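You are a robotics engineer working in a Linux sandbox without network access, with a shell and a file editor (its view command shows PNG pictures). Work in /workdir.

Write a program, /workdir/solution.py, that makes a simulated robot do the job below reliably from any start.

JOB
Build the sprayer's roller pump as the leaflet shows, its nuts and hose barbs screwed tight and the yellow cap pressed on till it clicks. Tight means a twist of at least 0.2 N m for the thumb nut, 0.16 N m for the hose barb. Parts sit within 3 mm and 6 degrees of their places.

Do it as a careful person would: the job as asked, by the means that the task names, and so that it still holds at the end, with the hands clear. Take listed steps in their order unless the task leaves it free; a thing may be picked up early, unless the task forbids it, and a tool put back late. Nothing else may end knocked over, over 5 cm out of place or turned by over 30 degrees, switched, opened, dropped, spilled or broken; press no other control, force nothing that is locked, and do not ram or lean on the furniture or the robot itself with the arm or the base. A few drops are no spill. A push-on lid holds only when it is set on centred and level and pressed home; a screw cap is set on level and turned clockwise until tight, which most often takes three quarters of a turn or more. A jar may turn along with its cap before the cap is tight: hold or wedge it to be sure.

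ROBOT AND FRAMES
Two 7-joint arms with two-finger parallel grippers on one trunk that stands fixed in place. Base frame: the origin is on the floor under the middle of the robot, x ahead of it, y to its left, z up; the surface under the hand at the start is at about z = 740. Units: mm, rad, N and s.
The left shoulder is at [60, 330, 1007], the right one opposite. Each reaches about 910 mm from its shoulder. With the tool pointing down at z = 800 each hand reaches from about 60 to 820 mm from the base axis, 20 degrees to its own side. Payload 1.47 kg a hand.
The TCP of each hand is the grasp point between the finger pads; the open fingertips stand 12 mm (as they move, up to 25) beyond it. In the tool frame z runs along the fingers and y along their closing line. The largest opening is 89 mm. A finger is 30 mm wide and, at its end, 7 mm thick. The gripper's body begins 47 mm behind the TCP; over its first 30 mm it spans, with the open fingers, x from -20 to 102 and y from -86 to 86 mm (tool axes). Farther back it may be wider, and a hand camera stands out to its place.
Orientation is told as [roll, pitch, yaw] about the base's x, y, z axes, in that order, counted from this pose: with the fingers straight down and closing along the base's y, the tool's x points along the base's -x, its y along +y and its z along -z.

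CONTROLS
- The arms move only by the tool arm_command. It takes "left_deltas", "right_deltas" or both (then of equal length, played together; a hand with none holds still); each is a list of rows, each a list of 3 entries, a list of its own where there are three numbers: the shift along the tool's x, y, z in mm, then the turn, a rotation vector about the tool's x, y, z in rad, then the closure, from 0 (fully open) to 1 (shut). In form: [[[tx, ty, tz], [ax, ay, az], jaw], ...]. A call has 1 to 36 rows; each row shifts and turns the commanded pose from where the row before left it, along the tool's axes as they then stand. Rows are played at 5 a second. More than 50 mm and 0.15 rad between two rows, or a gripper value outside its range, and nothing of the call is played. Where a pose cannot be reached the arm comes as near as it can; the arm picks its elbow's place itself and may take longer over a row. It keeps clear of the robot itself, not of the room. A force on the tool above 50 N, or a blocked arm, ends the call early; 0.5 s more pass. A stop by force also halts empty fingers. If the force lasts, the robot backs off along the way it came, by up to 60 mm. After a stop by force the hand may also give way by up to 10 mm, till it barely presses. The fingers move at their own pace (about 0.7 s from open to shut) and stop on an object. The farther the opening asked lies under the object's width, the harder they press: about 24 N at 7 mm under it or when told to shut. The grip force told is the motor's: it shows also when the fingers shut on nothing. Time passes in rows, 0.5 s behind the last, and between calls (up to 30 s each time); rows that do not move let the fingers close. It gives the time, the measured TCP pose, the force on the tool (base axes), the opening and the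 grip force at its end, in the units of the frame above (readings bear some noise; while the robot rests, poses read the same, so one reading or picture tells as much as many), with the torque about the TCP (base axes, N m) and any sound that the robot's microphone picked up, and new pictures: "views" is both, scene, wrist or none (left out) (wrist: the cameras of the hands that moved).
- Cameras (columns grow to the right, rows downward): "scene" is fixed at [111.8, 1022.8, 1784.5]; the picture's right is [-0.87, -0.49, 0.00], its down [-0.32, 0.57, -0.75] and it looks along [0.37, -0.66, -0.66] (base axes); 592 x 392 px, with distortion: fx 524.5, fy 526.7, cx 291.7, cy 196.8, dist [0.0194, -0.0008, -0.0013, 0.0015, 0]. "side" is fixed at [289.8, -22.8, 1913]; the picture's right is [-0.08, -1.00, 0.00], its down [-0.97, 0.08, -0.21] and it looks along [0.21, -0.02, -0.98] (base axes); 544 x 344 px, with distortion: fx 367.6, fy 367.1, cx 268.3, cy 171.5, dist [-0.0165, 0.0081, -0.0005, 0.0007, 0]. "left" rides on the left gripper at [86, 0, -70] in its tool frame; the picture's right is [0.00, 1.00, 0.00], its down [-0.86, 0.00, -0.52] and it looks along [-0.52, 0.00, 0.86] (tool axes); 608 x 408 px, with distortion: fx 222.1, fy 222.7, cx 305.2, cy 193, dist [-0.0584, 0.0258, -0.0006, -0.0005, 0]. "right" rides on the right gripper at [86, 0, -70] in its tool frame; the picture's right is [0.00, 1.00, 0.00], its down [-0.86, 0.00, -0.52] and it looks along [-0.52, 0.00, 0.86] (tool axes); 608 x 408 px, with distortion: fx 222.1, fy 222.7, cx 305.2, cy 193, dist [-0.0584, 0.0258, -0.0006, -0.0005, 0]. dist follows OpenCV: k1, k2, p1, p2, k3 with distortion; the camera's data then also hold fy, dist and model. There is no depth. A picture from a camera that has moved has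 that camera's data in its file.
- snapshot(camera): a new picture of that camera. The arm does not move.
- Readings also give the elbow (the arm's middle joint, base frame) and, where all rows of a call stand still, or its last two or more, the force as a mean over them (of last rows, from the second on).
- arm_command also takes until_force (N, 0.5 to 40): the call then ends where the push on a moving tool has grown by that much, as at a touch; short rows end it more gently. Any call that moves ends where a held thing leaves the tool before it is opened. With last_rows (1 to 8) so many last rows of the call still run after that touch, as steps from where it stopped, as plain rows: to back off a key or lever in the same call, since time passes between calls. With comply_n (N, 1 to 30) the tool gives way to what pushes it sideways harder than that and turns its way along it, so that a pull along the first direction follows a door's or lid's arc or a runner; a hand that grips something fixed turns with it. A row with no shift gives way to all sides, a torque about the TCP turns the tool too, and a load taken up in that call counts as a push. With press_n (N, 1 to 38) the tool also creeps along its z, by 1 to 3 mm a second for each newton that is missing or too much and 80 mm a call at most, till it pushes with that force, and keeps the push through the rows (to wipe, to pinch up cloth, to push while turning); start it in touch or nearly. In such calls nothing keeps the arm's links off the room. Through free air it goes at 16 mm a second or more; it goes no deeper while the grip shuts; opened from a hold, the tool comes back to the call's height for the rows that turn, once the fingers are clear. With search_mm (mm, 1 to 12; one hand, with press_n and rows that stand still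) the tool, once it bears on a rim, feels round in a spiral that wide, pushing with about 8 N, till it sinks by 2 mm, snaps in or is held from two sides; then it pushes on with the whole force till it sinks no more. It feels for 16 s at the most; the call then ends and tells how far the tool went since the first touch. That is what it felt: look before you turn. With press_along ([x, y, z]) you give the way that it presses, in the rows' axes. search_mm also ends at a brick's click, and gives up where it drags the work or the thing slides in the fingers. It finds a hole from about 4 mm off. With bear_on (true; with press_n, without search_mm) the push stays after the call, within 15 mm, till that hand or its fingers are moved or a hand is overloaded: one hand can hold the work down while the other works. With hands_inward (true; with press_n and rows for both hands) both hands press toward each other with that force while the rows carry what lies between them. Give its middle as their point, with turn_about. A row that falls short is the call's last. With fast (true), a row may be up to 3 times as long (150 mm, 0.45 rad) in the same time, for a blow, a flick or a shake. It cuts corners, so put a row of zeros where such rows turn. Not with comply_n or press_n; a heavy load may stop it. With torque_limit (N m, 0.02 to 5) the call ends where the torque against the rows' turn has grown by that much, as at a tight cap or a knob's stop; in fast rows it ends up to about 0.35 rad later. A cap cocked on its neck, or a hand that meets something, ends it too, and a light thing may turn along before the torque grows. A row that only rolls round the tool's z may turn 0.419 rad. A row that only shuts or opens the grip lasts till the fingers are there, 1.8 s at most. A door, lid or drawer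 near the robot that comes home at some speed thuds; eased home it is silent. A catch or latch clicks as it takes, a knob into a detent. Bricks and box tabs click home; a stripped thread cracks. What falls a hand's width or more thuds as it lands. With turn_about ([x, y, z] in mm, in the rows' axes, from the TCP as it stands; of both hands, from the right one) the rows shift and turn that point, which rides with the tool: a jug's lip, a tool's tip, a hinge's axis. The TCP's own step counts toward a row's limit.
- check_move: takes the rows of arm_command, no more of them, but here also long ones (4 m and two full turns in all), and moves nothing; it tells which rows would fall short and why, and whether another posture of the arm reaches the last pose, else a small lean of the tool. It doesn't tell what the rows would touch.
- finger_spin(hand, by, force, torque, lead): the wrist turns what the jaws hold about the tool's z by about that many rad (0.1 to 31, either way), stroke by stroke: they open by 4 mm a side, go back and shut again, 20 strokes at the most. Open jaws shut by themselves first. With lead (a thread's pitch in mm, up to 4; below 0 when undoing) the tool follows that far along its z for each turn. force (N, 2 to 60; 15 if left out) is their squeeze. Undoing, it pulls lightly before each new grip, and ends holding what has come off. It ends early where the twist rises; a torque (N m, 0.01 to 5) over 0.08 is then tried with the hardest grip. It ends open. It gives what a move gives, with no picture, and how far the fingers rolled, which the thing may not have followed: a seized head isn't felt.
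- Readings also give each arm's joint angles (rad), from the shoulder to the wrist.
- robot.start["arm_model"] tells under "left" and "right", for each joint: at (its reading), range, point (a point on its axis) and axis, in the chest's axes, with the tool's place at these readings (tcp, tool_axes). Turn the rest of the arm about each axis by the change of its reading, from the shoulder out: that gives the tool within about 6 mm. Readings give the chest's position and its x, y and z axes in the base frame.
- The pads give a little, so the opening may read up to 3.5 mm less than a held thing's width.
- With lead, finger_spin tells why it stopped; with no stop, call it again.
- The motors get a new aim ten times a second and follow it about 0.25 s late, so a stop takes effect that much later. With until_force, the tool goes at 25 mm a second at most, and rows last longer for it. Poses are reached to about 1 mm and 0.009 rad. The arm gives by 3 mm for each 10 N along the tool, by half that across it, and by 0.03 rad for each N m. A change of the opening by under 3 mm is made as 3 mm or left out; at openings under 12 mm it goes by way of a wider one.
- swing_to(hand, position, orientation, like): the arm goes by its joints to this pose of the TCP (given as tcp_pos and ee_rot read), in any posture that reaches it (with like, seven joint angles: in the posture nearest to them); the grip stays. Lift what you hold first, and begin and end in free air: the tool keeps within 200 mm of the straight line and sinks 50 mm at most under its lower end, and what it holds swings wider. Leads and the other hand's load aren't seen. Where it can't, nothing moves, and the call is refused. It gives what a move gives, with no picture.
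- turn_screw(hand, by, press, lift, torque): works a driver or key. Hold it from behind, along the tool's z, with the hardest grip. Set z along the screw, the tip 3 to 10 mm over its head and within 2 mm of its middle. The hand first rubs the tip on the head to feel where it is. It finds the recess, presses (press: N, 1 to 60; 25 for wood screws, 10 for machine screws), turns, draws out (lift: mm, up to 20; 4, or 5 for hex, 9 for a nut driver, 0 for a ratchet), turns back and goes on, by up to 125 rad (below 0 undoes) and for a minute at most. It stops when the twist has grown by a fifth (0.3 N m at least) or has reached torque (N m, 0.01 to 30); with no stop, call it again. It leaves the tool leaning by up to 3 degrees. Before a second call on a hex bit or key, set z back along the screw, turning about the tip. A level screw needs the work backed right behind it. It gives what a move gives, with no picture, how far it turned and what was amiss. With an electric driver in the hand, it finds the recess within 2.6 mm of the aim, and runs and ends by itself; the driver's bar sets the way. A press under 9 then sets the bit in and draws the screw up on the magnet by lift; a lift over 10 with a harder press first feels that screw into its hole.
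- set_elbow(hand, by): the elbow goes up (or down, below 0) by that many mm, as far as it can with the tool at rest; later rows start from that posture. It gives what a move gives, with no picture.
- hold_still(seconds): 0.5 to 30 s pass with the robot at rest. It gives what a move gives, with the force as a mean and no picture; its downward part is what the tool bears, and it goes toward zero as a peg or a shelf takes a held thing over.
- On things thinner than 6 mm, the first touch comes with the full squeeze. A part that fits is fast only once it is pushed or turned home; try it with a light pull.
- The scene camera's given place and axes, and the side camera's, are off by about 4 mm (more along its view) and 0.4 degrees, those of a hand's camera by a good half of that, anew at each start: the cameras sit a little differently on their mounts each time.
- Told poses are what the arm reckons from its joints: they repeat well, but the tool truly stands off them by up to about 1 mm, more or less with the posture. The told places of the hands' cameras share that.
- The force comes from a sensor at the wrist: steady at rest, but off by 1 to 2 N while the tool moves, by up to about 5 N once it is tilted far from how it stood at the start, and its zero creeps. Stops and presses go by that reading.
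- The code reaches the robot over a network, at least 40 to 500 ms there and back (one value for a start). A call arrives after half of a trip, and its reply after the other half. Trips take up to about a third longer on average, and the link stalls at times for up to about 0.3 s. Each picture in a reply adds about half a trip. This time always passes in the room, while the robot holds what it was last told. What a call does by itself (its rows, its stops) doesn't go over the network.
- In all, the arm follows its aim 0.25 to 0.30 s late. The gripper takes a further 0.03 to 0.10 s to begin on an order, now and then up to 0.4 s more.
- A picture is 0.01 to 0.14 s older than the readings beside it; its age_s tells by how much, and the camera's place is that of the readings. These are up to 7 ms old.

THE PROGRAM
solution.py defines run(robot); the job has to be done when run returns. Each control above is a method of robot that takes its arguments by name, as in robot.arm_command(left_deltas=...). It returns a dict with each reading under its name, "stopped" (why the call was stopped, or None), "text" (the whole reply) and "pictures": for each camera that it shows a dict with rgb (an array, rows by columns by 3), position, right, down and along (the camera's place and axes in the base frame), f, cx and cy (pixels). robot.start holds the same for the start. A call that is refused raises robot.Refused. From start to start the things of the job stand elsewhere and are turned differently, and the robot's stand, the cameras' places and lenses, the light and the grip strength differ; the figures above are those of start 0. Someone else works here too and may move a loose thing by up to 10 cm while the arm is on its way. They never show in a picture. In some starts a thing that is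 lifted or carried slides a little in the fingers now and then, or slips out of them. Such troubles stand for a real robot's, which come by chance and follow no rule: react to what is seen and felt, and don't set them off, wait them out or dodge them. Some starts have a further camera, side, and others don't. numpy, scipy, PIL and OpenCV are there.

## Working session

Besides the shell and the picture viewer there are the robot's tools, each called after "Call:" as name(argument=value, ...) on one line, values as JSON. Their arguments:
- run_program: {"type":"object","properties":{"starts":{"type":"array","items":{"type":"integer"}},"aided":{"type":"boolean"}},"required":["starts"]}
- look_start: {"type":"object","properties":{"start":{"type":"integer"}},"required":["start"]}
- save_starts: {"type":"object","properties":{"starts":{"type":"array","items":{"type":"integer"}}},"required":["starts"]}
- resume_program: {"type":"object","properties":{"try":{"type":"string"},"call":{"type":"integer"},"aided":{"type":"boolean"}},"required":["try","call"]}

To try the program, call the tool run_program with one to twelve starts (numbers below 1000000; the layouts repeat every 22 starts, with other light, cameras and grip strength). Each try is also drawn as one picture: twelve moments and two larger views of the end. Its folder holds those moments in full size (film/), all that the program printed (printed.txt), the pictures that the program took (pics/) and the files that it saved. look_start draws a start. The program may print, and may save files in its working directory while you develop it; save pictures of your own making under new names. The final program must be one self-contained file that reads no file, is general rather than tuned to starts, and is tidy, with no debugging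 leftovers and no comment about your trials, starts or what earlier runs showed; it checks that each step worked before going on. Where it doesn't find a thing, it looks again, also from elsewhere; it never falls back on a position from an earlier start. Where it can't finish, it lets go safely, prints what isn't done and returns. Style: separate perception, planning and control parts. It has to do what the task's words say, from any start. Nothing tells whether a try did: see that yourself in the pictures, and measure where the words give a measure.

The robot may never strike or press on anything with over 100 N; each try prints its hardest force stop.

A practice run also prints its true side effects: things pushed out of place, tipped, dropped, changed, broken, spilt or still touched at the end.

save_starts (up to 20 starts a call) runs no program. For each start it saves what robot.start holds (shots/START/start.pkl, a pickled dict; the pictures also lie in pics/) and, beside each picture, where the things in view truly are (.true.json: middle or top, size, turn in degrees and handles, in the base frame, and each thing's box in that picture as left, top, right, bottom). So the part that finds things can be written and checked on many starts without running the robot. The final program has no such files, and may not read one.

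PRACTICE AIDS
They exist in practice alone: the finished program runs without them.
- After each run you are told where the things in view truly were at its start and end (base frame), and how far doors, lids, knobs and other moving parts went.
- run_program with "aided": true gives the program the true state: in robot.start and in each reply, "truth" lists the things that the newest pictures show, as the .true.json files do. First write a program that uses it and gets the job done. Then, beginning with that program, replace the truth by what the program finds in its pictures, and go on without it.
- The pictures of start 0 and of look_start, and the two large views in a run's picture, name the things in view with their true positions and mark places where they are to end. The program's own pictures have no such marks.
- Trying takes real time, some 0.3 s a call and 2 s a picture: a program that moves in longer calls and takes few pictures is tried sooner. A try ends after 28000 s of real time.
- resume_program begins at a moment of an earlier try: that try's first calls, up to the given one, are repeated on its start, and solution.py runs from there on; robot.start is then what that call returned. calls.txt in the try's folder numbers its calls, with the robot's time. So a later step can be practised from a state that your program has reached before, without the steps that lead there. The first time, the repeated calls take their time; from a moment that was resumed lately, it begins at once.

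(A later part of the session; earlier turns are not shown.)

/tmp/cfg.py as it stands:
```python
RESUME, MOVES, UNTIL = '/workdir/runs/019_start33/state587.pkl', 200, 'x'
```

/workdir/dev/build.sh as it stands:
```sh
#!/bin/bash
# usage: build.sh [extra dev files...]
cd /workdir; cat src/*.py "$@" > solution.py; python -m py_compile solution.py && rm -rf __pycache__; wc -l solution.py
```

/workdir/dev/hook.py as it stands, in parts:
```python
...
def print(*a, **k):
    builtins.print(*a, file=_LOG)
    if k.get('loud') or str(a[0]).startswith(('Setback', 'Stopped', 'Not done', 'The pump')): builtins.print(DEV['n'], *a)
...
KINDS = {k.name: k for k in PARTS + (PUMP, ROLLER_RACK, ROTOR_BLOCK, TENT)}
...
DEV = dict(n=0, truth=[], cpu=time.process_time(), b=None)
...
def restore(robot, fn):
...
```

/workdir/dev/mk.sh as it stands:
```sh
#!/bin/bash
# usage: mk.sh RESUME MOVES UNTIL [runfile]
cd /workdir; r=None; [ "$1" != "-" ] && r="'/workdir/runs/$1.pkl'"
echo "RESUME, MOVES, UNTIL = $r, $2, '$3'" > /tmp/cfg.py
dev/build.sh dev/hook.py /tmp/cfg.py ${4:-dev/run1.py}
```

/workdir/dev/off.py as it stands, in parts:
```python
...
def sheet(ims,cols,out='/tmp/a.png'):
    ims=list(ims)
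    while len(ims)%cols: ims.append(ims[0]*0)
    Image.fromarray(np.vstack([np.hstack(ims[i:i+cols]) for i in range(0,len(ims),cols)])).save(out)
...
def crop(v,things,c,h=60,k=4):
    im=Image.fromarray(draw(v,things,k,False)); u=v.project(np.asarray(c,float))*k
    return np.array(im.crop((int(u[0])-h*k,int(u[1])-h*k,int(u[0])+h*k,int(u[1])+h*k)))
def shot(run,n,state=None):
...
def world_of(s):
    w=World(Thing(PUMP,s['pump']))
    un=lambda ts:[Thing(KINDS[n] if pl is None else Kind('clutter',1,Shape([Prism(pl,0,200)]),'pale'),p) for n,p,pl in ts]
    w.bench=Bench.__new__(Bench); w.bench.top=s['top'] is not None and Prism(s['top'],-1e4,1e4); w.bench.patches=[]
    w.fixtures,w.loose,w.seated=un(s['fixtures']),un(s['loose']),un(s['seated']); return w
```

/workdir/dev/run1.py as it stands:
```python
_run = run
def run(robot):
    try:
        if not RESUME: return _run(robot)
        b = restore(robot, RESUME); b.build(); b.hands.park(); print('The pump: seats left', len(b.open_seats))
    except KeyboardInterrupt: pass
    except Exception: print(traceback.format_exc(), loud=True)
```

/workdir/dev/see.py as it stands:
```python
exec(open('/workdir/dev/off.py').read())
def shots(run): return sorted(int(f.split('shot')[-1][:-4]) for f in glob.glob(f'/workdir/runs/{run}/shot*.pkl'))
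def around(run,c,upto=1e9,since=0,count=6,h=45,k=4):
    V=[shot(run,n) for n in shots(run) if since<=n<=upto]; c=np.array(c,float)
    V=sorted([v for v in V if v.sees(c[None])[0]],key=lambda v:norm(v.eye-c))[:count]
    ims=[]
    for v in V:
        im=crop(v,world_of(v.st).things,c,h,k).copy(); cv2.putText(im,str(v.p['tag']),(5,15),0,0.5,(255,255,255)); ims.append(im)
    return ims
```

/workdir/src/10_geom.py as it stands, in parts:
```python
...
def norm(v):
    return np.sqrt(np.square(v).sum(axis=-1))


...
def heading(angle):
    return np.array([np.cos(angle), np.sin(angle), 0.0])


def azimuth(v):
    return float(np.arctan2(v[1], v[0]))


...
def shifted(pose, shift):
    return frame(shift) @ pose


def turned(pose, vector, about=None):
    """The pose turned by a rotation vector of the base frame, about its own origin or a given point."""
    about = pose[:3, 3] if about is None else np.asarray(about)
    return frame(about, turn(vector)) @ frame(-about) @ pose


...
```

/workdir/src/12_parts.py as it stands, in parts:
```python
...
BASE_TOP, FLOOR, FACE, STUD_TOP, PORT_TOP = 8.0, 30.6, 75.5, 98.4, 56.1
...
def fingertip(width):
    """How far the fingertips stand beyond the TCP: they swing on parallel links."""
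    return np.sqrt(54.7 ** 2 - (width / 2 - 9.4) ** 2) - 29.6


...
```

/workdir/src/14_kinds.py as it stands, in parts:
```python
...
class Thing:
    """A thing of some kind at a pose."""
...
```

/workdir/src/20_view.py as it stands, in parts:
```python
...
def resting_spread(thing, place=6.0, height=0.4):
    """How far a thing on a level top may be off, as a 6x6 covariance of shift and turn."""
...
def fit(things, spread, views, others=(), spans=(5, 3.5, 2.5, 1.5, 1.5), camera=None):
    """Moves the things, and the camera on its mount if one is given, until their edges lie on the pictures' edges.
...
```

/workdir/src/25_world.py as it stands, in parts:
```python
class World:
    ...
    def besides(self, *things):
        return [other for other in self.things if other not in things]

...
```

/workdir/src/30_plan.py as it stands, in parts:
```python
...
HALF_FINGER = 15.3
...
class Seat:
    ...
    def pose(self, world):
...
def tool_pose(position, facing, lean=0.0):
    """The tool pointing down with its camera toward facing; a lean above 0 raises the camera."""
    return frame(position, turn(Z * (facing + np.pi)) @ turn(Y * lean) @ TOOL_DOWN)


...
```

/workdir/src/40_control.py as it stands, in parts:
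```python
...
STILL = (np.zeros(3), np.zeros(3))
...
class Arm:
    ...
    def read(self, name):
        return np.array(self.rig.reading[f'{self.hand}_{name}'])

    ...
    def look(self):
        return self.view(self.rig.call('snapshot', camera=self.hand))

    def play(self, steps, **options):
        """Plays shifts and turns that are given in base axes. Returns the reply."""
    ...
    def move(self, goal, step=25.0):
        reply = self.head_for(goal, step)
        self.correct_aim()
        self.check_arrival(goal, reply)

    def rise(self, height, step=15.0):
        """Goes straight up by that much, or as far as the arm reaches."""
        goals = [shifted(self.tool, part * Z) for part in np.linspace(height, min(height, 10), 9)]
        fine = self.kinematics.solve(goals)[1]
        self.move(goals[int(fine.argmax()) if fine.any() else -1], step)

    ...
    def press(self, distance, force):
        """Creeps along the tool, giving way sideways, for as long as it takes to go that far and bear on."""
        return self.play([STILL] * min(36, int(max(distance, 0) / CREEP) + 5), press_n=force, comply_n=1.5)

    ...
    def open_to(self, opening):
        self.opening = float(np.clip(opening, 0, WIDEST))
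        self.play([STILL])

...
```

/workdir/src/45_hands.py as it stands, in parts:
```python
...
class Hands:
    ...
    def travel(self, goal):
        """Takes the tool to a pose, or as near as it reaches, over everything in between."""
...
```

Call:
resume_program(try="019_start33", call=587, aided=true)

```text
start 33: the program ran to its end; ended at 1139 s after 30 calls; force stops 0; side effects: none; picture: runs/020_start33/film.png
truly, at the start (base frame, mm): slotted rotor middle [408.0, 56.0, 795.0], turned 170.0 degrees; pump roller middle [381.0, -137.0, 762.0], turned 93.0 degrees; pump roller middle [651.0, -213.0, 762.0], turned 156.0 degrees; pump roller middle [756.0, 26.0, 762.0], turned -62.0 degrees; pump roller middle [624.0, -68.0, 762.0], turned 100.0 degrees; pump roller middle [628.0, -286.0, 762.0], turned -92.0 degrees; pump roller middle [746.0, -16.0, 762.0], turned -46.0 degrees; pump roller middle [736.0, -86.0, 762.0], turned -170.0 degrees; pump roller middle [665.0, -122.0, 762.0], turned 178.0 degrees; end plate middle [599.0, 473.0, 752.0], turned -96.0 degrees; shaft seal middle [675.0, 302.0, 744.0], turned -88.0 degrees; pump bearing middle [843.0, 400.0, 745.0], turned -132.0 degrees; thumb nut middle [734.0, 219.0, 751.0], turned 160.0 degrees; thumb nut middle [392.0, -200.0, 751.0], turned 133.0 degrees; thumb nut middle [449.0, -220.0, 751.0], turned 133.0 degrees; thumb nut middle [779.0, -237.0, 751.0], turned -2.0 degrees
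truly, at the end (base frame, mm): slotted rotor middle [600.0, 99.0, 808.0], turned 176.0 degrees; pump roller middle [576.0, 127.0, 792.0], turned 37.0 degrees; pump roller middle [572.0, 76.0, 792.0], turned -175.0 degrees; pump roller middle [603.0, 134.0, 792.0], turned -111.0 degrees; pump roller middle [626.0, 121.0, 792.0], turned 146.0 degrees; pump roller middle [563.0, 103.0, 792.0], turned -74.0 degrees; pump roller middle [633.0, 96.0, 792.0], turned -24.0 degrees; pump roller middle [622.0, 73.0, 792.0], turned 139.0 degrees; pump roller middle [597.0, 64.0, 792.0], turned -123.0 degrees; end plate middle [599.0, 473.0, 752.0], turned -96.0 degrees; shaft seal middle [675.0, 302.0, 744.0], turned -88.0 degrees; pump bearing middle [843.0, 400.0, 745.0], turned -132.0 degrees; thumb nut middle [734.0, 219.0, 751.0], turned 160.0 degrees; thumb nut middle [392.0, -200.0, 751.0], turned 133.0 degrees; thumb nut middle [449.0, -220.0, 751.0], turned 133.0 degrees; thumb nut middle [779.0, -237.0, 751.0], turned -2.0 degrees
[175.0] [(0, 33.1), (1, 34.1), (2, 35.1), (3, 36.2), (4, 37.2), (5, 36.2), (6, 35.1), (7, 34.1)]
[175.0] [(0, 33.1), (1, 34.1), (2, 35.1), (3, 36.9), (4, 37.2), (5, 36.2), (6, 35.1), (7, 34.1)]
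[175.0] [(0, 33.1), (1, 34.1), (2, 35.1), (3, 36.9), (4, 37.2), (5, 36.2), (6, 35.1), (7, 34.1)]
[176.0] [(0, 33.1), (1, 34.1), (2, 35.1), (3, 36.9), (4, 37.2), (5, 36.2), (6, 35.1), (7, 34.1)]
```

```bash
cd /workdir && grep -E "press_n" runs/020_start33/log.txt | cut -c1-170
```

```text
591 l arm_c 6 {'press_n': 5, 'comply_n': 1.5} t1098 [565.3 102.1 838.4] F [-2.3 -0.5  5.9] w 0.0 g 21.1 tw 0.01  
592 l arm_c 10 {'press_n': 5} t1101 [571.1 101.5 839.1] F [-1.4 -0.2  6.4] w 0.0 g 19.2 tw -0.02  
598 l arm_c 6 {'press_n': 5, 'comply_n': 1.5} t1109 [567.7 119.9 840.9] F [-1.9  0.3  6.1] w 0.0 g 19.0 tw 0.01  
599 l arm_c 10 {'press_n': 5} t1112 [569.8 117.  841.9] F [-2.9  1.3  6.7] w 0.0 g 19.4 tw 0.06  
607 l arm_c 6 {'press_n': 2.5, 'comply_n': 1.5} t1123 [580.6  67.6 841. ] F [-1.9 -1.1  3.1] w 0.0 g 20.8 tw -0.00  
608 l arm_c 10 {'press_n': 2.5} t1126 [584.5  70.1 841.2] F [-1.9 -1.9  3.2] w 0.0 g 19.5 tw -0.00  
614 l arm_c 6 {'press_n': 8, 'comply_n': 1.5} t1134 [563.7  89.9 841.2] F [-2.5  0.3  8.4] w 0.0 g 19.8 tw 0.00  
615 l arm_c 10 {'press_n': 8} t1137 [568.2  89.4 841.7] F [-2.7 -0.5  7.6] w 0.0 g 18.8 tw 0.01  
```

```bash
cd /workdir && cat > dev/x6.py <<'E'
def radii(b):
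    arm = b.hands.arm; arm.look(); T = DEV['truth']
    c = np.array([t for t in T if t['name'] == 'slotted rotor'][0]['centre'])
    builtins.print([t['yaw'] for t in T if t['name'] == 'slotted rotor'], sorted((int(round(np.degrees(azimuth(np.array(t['centre']) - c)) / 45)) % 8, round(float(norm((np.array(t['centre']) - c)[:2])), 1), int(t['yaw'])) for t in T if t['name'] == 'pump roller')[3:6])
def run(robot):
    b = restore(robot, RESUME); DEV['b'] = b; w = b.world; arm = b.hands.arm; ro = w.seated[0]
    try:
      for idx, r0, drag, amp, cycles, force in ((4, 36, 3, 0.15, 3, 5), (3, 35, 2, 0.15, 3, 5), (5, 35, 4, 0.2, 3, 3), (4, 36, 3, 0.15, 3, 10)):
        out = heading(np.radians(-4) + idx * np.pi / 4)
        edge = np.append(ro.pose[:2, 3] + r0 * out[:2], 740 + FLOOR + 44)
        tool = tool_pose(edge + fingertip(0) * Z, azimuth(out) + np.pi / 2)
        b.hands.travel(shifted(tool, 70 * Z)); arm.open_to(0)
        arm.move(shifted(tool, 4 * Z))
        arm.press(6, force)
        arm.play([(-drag / 3 * out, np.zeros(3))] * 3 + [(np.zeros(3), s * amp / 2 * Z) for s in (1, 1, -1, -1, -1, -1, 1, 1)] * cycles, press_n=force)
        arm.rise(70); radii(b)
    except Exception: builtins.print(traceback.format_exc())
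E
dev/mk.sh 019_start33/state587 200 x dev/x6.py
```

```text
2089 solution.py
```

Call:
resume_program(try="019_start33", call=587, aided=true)

```text
start 33: the program ran to its end; ended at 1153 s after 30 calls; force stops 0; side effects: none; picture: runs/021_start33/film.png
truly, at the start (base frame, mm): slotted rotor middle [408.0, 56.0, 795.0], turned 170.0 degrees; pump roller middle [381.0, -137.0, 762.0], turned 93.0 degrees; pump roller middle [651.0, -213.0, 762.0], turned 156.0 degrees; pump roller middle [756.0, 26.0, 762.0], turned -62.0 degrees; pump roller middle [624.0, -68.0, 762.0], turned 100.0 degrees; pump roller middle [628.0, -286.0, 762.0], turned -92.0 degrees; pump roller middle [746.0, -16.0, 762.0], turned -46.0 degrees; pump roller middle [736.0, -86.0, 762.0], turned -170.0 degrees; pump roller middle [665.0, -122.0, 762.0], turned 178.0 degrees; end plate middle [599.0, 473.0, 752.0], turned -96.0 degrees; shaft seal middle [675.0, 302.0, 744.0], turned -88.0 degrees; pump bearing middle [843.0, 400.0, 745.0], turned -132.0 degrees; thumb nut middle [734.0, 219.0, 751.0], turned 160.0 degrees; thumb nut middle [392.0, -200.0, 751.0], turned 133.0 degrees; thumb nut middle [449.0, -220.0, 751.0], turned 133.0 degrees; thumb nut middle [779.0, -237.0, 751.0], turned -2.0 degrees
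truly, at the end (base frame, mm): slotted rotor middle [600.0, 99.0, 808.0], turned 176.0 degrees; pump roller middle [578.0, 125.0, 792.0], turned 48.0 degrees; pump roller middle [572.0, 75.0, 792.0], turned -177.0 degrees; pump roller middle [603.0, 134.0, 792.0], turned -111.0 degrees; pump roller middle [626.0, 121.0, 792.0], turned 146.0 degrees; pump roller middle [567.0, 102.0, 792.0], turned -73.0 degrees; pump roller middle [633.0, 96.0, 792.0], turned -24.0 degrees; pump roller middle [622.0, 73.0, 792.0], turned 139.0 degrees; pump roller middle [597.0, 64.0, 792.0], turned -123.0 degrees; end plate middle [599.0, 473.0, 752.0], turned -96.0 degrees; shaft seal middle [675.0, 302.0, 744.0], turned -88.0 degrees; pump bearing middle [843.0, 400.0, 745.0], turned -132.0 degrees; thumb nut middle [734.0, 219.0, 751.0], turned 160.0 degrees; thumb nut middle [392.0, -200.0, 751.0], turned 133.0 degrees; thumb nut middle [449.0, -220.0, 751.0], turned 133.0 degrees; thumb nut middle [779.0, -237.0, 751.0], turned -2.0 degrees
[175.0] [(3, 36.2, 38), (4, 37.1, -73), (5, 36.2, -176)]
[175.0] [(3, 34.1, 48), (4, 37.1, -73), (5, 36.2, -176)]
[175.0] [(3, 34.1, 48), (4, 37.1, -73), (5, 36.9, -177)]
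[176.0] [(3, 34.1, 48), (4, 33.1, -73), (5, 36.9, -177)]
```

```bash
cd /workdir && sed -i 's/for idx, r0, drag, amp, cycles, force in .*/for idx, r0, drag, amp, cycles, force in ((4, 35.5, 2.5, 0.15, 3, 10), (3, 35, 2.5, 0.15, 3, 10), (5, 35, 2.5, 0.15, 3, 10), (6, 34, 2, 0.15, 3, 10), (2, 34, 2, 0.15, 3, 10)):/; s/\[3:6\]/[2:7]/' dev/x6.py && dev/mk.sh 019_start33/state587 200 x dev/x6.py; grep -E "press_n" runs/021_start33/log.txt | cut -c1-170
```

```text
2089 solution.py
593 l arm_c 6 {'press_n': 5, 'comply_n': 1.5} t1101 [564.3 102.3 838.5] F [-1.3 -0.8  4.3] w 0.0 g 21.1 tw 0.02  
594 l arm_c 27 {'press_n': 5} t1107 [566.7 102.7 838.3] F [-0.9 -1.   5.4] w 0.0 g 20.9 tw -0.03  
600 l arm_c 6 {'press_n': 5, 'comply_n': 1.5} t1115 [577.6 126.5 838.3] F [-2.  -0.5  6.2] w 0.0 g 19.4 tw -0.01  
601 l arm_c 27 {'press_n': 5} t1121 [578.4 124.3 838.7] F [-1.3 -0.6  5.4] w 0.0 g 21.0 tw -0.03  
607 l arm_c 6 {'press_n': 3, 'comply_n': 1.5} t1130 [573.6  76.9 838.5] F [-1.2 -0.8  3.5] w 0.0 g 20.7 tw -0.02  
608 l arm_c 27 {'press_n': 3} t1136 [576.6  79.6 838.4] F [-0.7 -0.9  3.1] w 0.0 g 21.1 tw -0.01  
614 l arm_c 6 {'press_n': 10, 'comply_n': 1.5} t1144 [564.7 101.9 838.3] F [-0.6 -1.2  8.9] w 0.0 g 19.7 tw -0.01  
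615 l arm_c 27 {'press_n': 10} t1150 [568.8 101.8 838.2] F [-0.9 -1.7 11. ] w 0.0 g 20.8 tw -0.07  
```

Call:
resume_program(try="019_start33", call=587, aided=true)

```text
start 33: the program ran to its end; ended at 1175 s after 41 calls; force stops 0; side effects: none; picture: runs/022_start33/film.png
truly, at the start (base frame, mm): slotted rotor middle [408.0, 56.0, 795.0], turned 170.0 degrees; pump roller middle [381.0, -137.0, 762.0], turned 93.0 degrees; pump roller middle [651.0, -213.0, 762.0], turned 156.0 degrees; pump roller middle [756.0, 26.0, 762.0], turned -62.0 degrees; pump roller middle [624.0, -68.0, 762.0], turned 100.0 degrees; pump roller middle [628.0, -286.0, 762.0], turned -92.0 degrees; pump roller middle [746.0, -16.0, 762.0], turned -46.0 degrees; pump roller middle [736.0, -86.0, 762.0], turned -170.0 degrees; pump roller middle [665.0, -122.0, 762.0], turned 178.0 degrees; end plate middle [599.0, 473.0, 752.0], turned -96.0 degrees; shaft seal middle [675.0, 302.0, 744.0], turned -88.0 degrees; pump bearing middle [843.0, 400.0, 745.0], turned -132.0 degrees; thumb nut middle [734.0, 219.0, 751.0], turned 160.0 degrees; thumb nut middle [392.0, -200.0, 751.0], turned 133.0 degrees; thumb nut middle [449.0, -220.0, 751.0], turned 133.0 degrees; thumb nut middle [779.0, -237.0, 751.0], turned -2.0 degrees
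truly, at the end (base frame, mm): slotted rotor middle [601.0, 100.0, 808.0], turned 174.0 degrees; pump roller middle [578.0, 127.0, 792.0], turned 43.0 degrees; pump roller middle [573.0, 76.0, 792.0], turned 172.0 degrees; pump roller middle [604.0, 132.0, 792.0], turned -108.0 degrees; pump roller middle [626.0, 121.0, 792.0], turned 146.0 degrees; pump roller middle [565.0, 102.0, 792.0], turned -73.0 degrees; pump roller middle [633.0, 96.0, 792.0], turned -24.0 degrees; pump roller middle [622.0, 73.0, 792.0], turned 139.0 degrees; pump roller middle [598.0, 64.0, 792.0], turned -120.0 degrees; end plate middle [599.0, 473.0, 752.0], turned -96.0 degrees; shaft seal middle [675.0, 302.0, 744.0], turned -88.0 degrees; pump bearing middle [843.0, 400.0, 745.0], turned -132.0 degrees; thumb nut middle [734.0, 219.0, 751.0], turned 160.0 degrees; thumb nut middle [392.0, -200.0, 751.0], turned 133.0 degrees; thumb nut middle [449.0, -220.0, 751.0], turned 133.0 degrees; thumb nut middle [779.0, -237.0, 751.0], turned -2.0 degrees
[175.0] [(2, 35.1, -111), (3, 36.2, 38), (4, 35.1, -73), (5, 36.2, -176), (6, 35.1, -123)]
[175.0] [(2, 35.1, -111), (3, 36.2, 43), (4, 35.1, -73), (5, 36.2, -176), (6, 35.1, -123)]
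[175.0] [(2, 35.1, -111), (3, 36.2, 43), (4, 35.1, -73), (5, 34.7, 172), (6, 35.1, -123)]
[175.0] [(2, 35.1, -111), (3, 36.2, 43), (4, 35.1, -73), (5, 34.7, 172), (6, 35.1, -120)]
[174.0] [(2, 32.1, -108), (3, 35.5, 43), (4, 36.1, -73), (5, 36.9, 172), (6, 36.1, -120)]
```

```bash
cd /workdir && cat > dev/x6.py <<'E'
def radii(b):
    arm = b.hands.arm; arm.look(); T = DEV['truth']
    c = np.array([t for t in T if t['name'] == 'slotted rotor'][0]['centre'])
    builtins.print([t['yaw'] for t in T if t['name'] == 'slotted rotor'], c, sorted((int(round(np.degrees(azimuth(np.array(t['centre']) - c)) / 45)) % 8, round(float(norm((np.array(t['centre']) - c)[:2])), 1), int(t['yaw'])) for t in T if t['name'] == 'pump roller')[2:7])
def run(robot):
    b = restore(robot, RESUME); DEV['b'] = b; w = b.world; arm = b.hands.arm; ro = w.seated[0]
    try:
      for idx, r0, drag, amp, twist, force in ((4, 37, 2.5, 2, 0, 8), (3, 36.5, 2, 2, 0, 8), (5, 36.5, 2, 3, 0, 8), (6, 35.5, 1.5, 2, 0, 8), (2, 35.5, 1.5, 3, 0, 8)):
        out = heading(np.radians(-4) + idx * np.pi / 4); side = np.cross(Z, out)
        edge = np.append(ro.pose[:2, 3] + r0 * out[:2], 740 + FLOOR + 44)
        tool = tool_pose((0, 0, 0), azimuth(out) + np.pi / 2, 0.2)
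        tool[:3, 3] = edge - tool[:3, :3] @ [-HALF_FINGER, 0, fingertip(0)]
        b.hands.travel(shifted(tool, 70 * Z)); arm.open_to(0)
        arm.move(shifted(tool, 4 * Z))
        down = (-Z @ arm.aim[:3, :3]).tolist()
        arm.play([STILL] * 6, press_n=force, press_along=down)
        arm.play([(-drag / 3 * out, np.zeros(3))] * 3 + [(s * amp / 2 * side - 0.06 * out, s * twist / 2 * Z) for s in (1, 1, -1, -1, -1, -1, 1, 1)] * 4, press_n=force, press_along=down)
        arm.rise(70); radii(b)
    except Exception: builtins.print(traceback.format_exc())
E
dev/mk.sh 019_start33/state587 200 x dev/x6.py
```

```text
2091 solution.py
```

Call:
resume_program(try="019_start33", call=587, aided=true)

```text
start 33: the program ran to its end; ended at 1183 s after 41 calls; force stops 0; side effects: none; picture: runs/023_start33/film.png
truly, at the start (base frame, mm): slotted rotor middle [408.0, 56.0, 795.0], turned 170.0 degrees; pump roller middle [381.0, -137.0, 762.0], turned 93.0 degrees; pump roller middle [651.0, -213.0, 762.0], turned 156.0 degrees; pump roller middle [756.0, 26.0, 762.0], turned -62.0 degrees; pump roller middle [624.0, -68.0, 762.0], turned 100.0 degrees; pump roller middle [628.0, -286.0, 762.0], turned -92.0 degrees; pump roller middle [746.0, -16.0, 762.0], turned -46.0 degrees; pump roller middle [736.0, -86.0, 762.0], turned -170.0 degrees; pump roller middle [665.0, -122.0, 762.0], turned 178.0 degrees; end plate middle [599.0, 473.0, 752.0], turned -96.0 degrees; shaft seal middle [675.0, 302.0, 744.0], turned -88.0 degrees; pump bearing middle [843.0, 400.0, 745.0], turned -132.0 degrees; thumb nut middle [734.0, 219.0, 751.0], turned 160.0 degrees; thumb nut middle [392.0, -200.0, 751.0], turned 133.0 degrees; thumb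 nut middle [449.0, -220.0, 751.0], turned 133.0 degrees; thumb nut middle [779.0, -237.0, 751.0], turned -2.0 degrees
truly, at the end (base frame, mm): slotted rotor middle [600.0, 99.0, 808.0], turned 172.0 degrees; pump roller middle [579.0, 128.0, 792.0], turned 37.0 degrees; pump roller middle [571.0, 77.0, 792.0], turned -175.0 degrees; pump roller middle [604.0, 133.0, 792.0], turned -111.0 degrees; pump roller middle [627.0, 120.0, 792.0], turned 145.0 degrees; pump roller middle [563.0, 104.0, 792.0], turned -75.0 degrees; pump roller middle [633.0, 96.0, 792.0], turned -24.0 degrees; pump roller middle [621.0, 73.0, 792.0], turned 139.0 degrees; pump roller middle [596.0, 64.0, 792.0], turned -124.0 degrees; end plate middle [599.0, 473.0, 752.0], turned -96.0 degrees; shaft seal middle [675.0, 302.0, 744.0], turned -88.0 degrees; pump bearing middle [843.0, 400.0, 745.0], turned -132.0 degrees; thumb nut middle [734.0, 219.0, 751.0], turned 160.0 degrees; thumb nut middle [392.0, -200.0, 751.0], turned 133.0 degrees; thumb nut middle [449.0, -220.0, 751.0], turned 133.0 degrees; thumb nut middle [779.0, -237.0, 751.0], turned -2.0 degrees
[175.0] [601. 100. 808.] [(2, 34.1, -111), (3, 36.1, 38), (4, 38.1, -74), (5, 37.6, -175), (6, 36.2, -123)]
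[175.0] [601. 100. 808.] [(2, 34.1, -111), (3, 36.1, 37), (4, 38.1, -74), (5, 37.6, -175), (6, 36.2, -123)]
[176.0] [600.  99. 808.] [(2, 35.1, -111), (3, 35.5, 37), (4, 37.1, -74), (5, 36.2, -175), (6, 35.1, -123)]
[177.0] [600.  99. 808.] [(2, 35.1, -111), (3, 35.5, 37), (4, 37.1, -74), (5, 36.9, -174), (6, 35.1, -123)]
[172.0] [600.  99. 808.] [(2, 34.2, -111), (3, 35.8, 37), (4, 37.3, -75), (5, 36.4, -175), (6, 35.2, -124)]
```

```bash
cd /workdir && cat > dev/x6.py <<'E'
def radii(b):
    arm = b.hands.arm; arm.look(); T = DEV['truth']
    c = np.array([t for t in T if t['name'] == 'slotted rotor'][0]['centre'])
    builtins.print([t['yaw'] for t in T if t['name'] == 'slotted rotor'], c, sorted((int(round(np.degrees(azimuth(np.array(t['centre']) - c)) / 45)) % 8, round(float(norm((np.array(t['centre']) - [600,99.7,0])[:2])), 1), int(t['yaw'])) for t in T if t['name'] == 'pump roller')[2:7])
def run(robot):
    b = restore(robot, RESUME); DEV['b'] = b; w = b.world; arm = b.hands.arm; ro = w.seated[0]
    try:
      for idx, r0, drag, twist, force in ((4, 41.5, 3.5, 0.16, 10), (3, 41, 3, 0.16, 10), (5, 41, 3, 0.16, 10), (6, 40, 2.5, 0.16, 10), (2, 40, 2.5, 0.16, 10)):
        out = heading(np.radians(-4) + idx * np.pi / 4); side = np.cross(Z, out)
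        edge = np.append(ro.pose[:2, 3] + r0 * out[:2], 740 + FLOOR + 44)
        tool = turned(tool_pose(edge - 7 * out + fingertip(0) * Z, azimuth(out) + np.pi / 2), 0.1 * side, edge)
        b.hands.travel(shifted(tool, 70 * Z)); arm.open_to(0)
        arm.move(shifted(tool, 4 * Z))
        down = (-Z @ arm.aim[:3, :3]).tolist()
        arm.play([STILL] * 6, press_n=force, press_along=down)
        arm.play([(-drag / 3 * out, np.zeros(3))] * 3 + [(0 * out, s * twist / 2 * Z) for s in (1, 1, -1, -1, -1, -1, 1, 1)] * 4, press_n=force, press_along=down)
        arm.rise(70); radii(b)
    except Exception: builtins.print(traceback.format_exc())
E
dev/mk.sh 019_start33/state587 200 x dev/x6.py
```

```text
2090 solution.py
```

Call:
resume_program(try="019_start33", call=587, aided=true)

```text
start 33: the program ran to its end; ended at 1183 s after 41 calls; force stops 0; side effects: none; picture: runs/024_start33/film.png
truly, at the start (base frame, mm): slotted rotor middle [408.0, 56.0, 795.0], turned 170.0 degrees; pump roller middle [381.0, -137.0, 762.0], turned 93.0 degrees; pump roller middle [651.0, -213.0, 762.0], turned 156.0 degrees; pump roller middle [756.0, 26.0, 762.0], turned -62.0 degrees; pump roller middle [624.0, -68.0, 762.0], turned 100.0 degrees; pump roller middle [628.0, -286.0, 762.0], turned -92.0 degrees; pump roller middle [746.0, -16.0, 762.0], turned -46.0 degrees; pump roller middle [736.0, -86.0, 762.0], turned -170.0 degrees; pump roller middle [665.0, -122.0, 762.0], turned 178.0 degrees; end plate middle [599.0, 473.0, 752.0], turned -96.0 degrees; shaft seal middle [675.0, 302.0, 744.0], turned -88.0 degrees; pump bearing middle [843.0, 400.0, 745.0], turned -132.0 degrees; thumb nut middle [734.0, 219.0, 751.0], turned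 160.0 degrees; thumb nut middle [392.0, -200.0, 751.0], turned 133.0 degrees; thumb nut middle [449.0, -220.0, 751.0], turned 133.0 degrees; thumb nut middle [779.0, -237.0, 751.0], turned -2.0 degrees
truly, at the end (base frame, mm): slotted rotor middle [601.0, 100.0, 808.0], turned 176.0 degrees; pump roller middle [579.0, 124.0, 792.0], turned 33.0 degrees; pump roller middle [575.0, 77.0, 792.0], turned 174.0 degrees; pump roller middle [604.0, 132.0, 792.0], turned -108.0 degrees; pump roller middle [626.0, 121.0, 792.0], turned 146.0 degrees; pump roller middle [568.0, 102.0, 792.0], turned -70.0 degrees; pump roller middle [633.0, 97.0, 792.0], turned -24.0 degrees; pump roller middle [622.0, 74.0, 792.0], turned 140.0 degrees; pump roller middle [598.0, 64.0, 792.0], turned -125.0 degrees; end plate middle [599.0, 473.0, 752.0], turned -96.0 degrees; shaft seal middle [675.0, 302.0, 744.0], turned -88.0 degrees; pump bearing middle [843.0, 400.0, 745.0], turned -132.0 degrees; thumb nut middle [734.0, 219.0, 751.0], turned 160.0 degrees; thumb nut middle [392.0, -200.0, 751.0], turned 133.0 degrees; thumb nut middle [449.0, -220.0, 751.0], turned 133.0 degrees; thumb nut middle [779.0, -237.0, 751.0], turned -2.0 degrees
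[176.0] [600.  99. 808.] [(2, 34.4, -111), (3, 35.7, 38), (4, 32.0, -70), (5, 37.3, -175), (6, 35.8, -123)]
[175.0] [601. 100. 808.] [(2, 34.4, -111), (3, 32.3, 34), (4, 32.1, -70), (5, 37.3, -175), (6, 35.8, -123)]
[177.0] [600.  99. 808.] [(2, 34.4, -111), (3, 32.1, 33), (4, 32.1, -70), (5, 34.4, 174), (6, 35.8, -123)]
[177.0] [600.  99. 808.] [(2, 34.4, -111), (3, 32.1, 33), (4, 32.1, -70), (5, 34.4, 174), (6, 35.7, -124)]
[176.0] [601. 100. 808.] [(2, 32.5, -108), (3, 32.1, 33), (4, 32.1, -70), (5, 33.8, 174), (6, 35.8, -125)]
```

```bash
cd /workdir && cat > /tmp/s.py <<'E'
exec(open('/workdir/dev/see.py').read())
run='019_start33'; ims=[]
for n in (1048,1128,1156,1206,1085,1213,1215,941):
    v=shot(run,n); w=world_of(v.st)
    if v.st['hold']:
        k,it,_=v.st['hold']; t=Thing(KINDS[k],v.tool@it)
    else:
        t=min(w.loose,key=lambda t:norm((t.middle-v.tool[:3,3])[:2])); fit([t],resting_spread(t,3.0),[v],w.besides(t))
    print(n,v.width)
    ims.append(crop(v,[t],t.middle,45,4))
sheet(ims,4)
E
python /tmp/s.py
```

```text
1048 32.8
1128 68.3
1156 33.3
1206 38.1
1085 19.6
1213 24.1
1215 24.1
941 31.9
```

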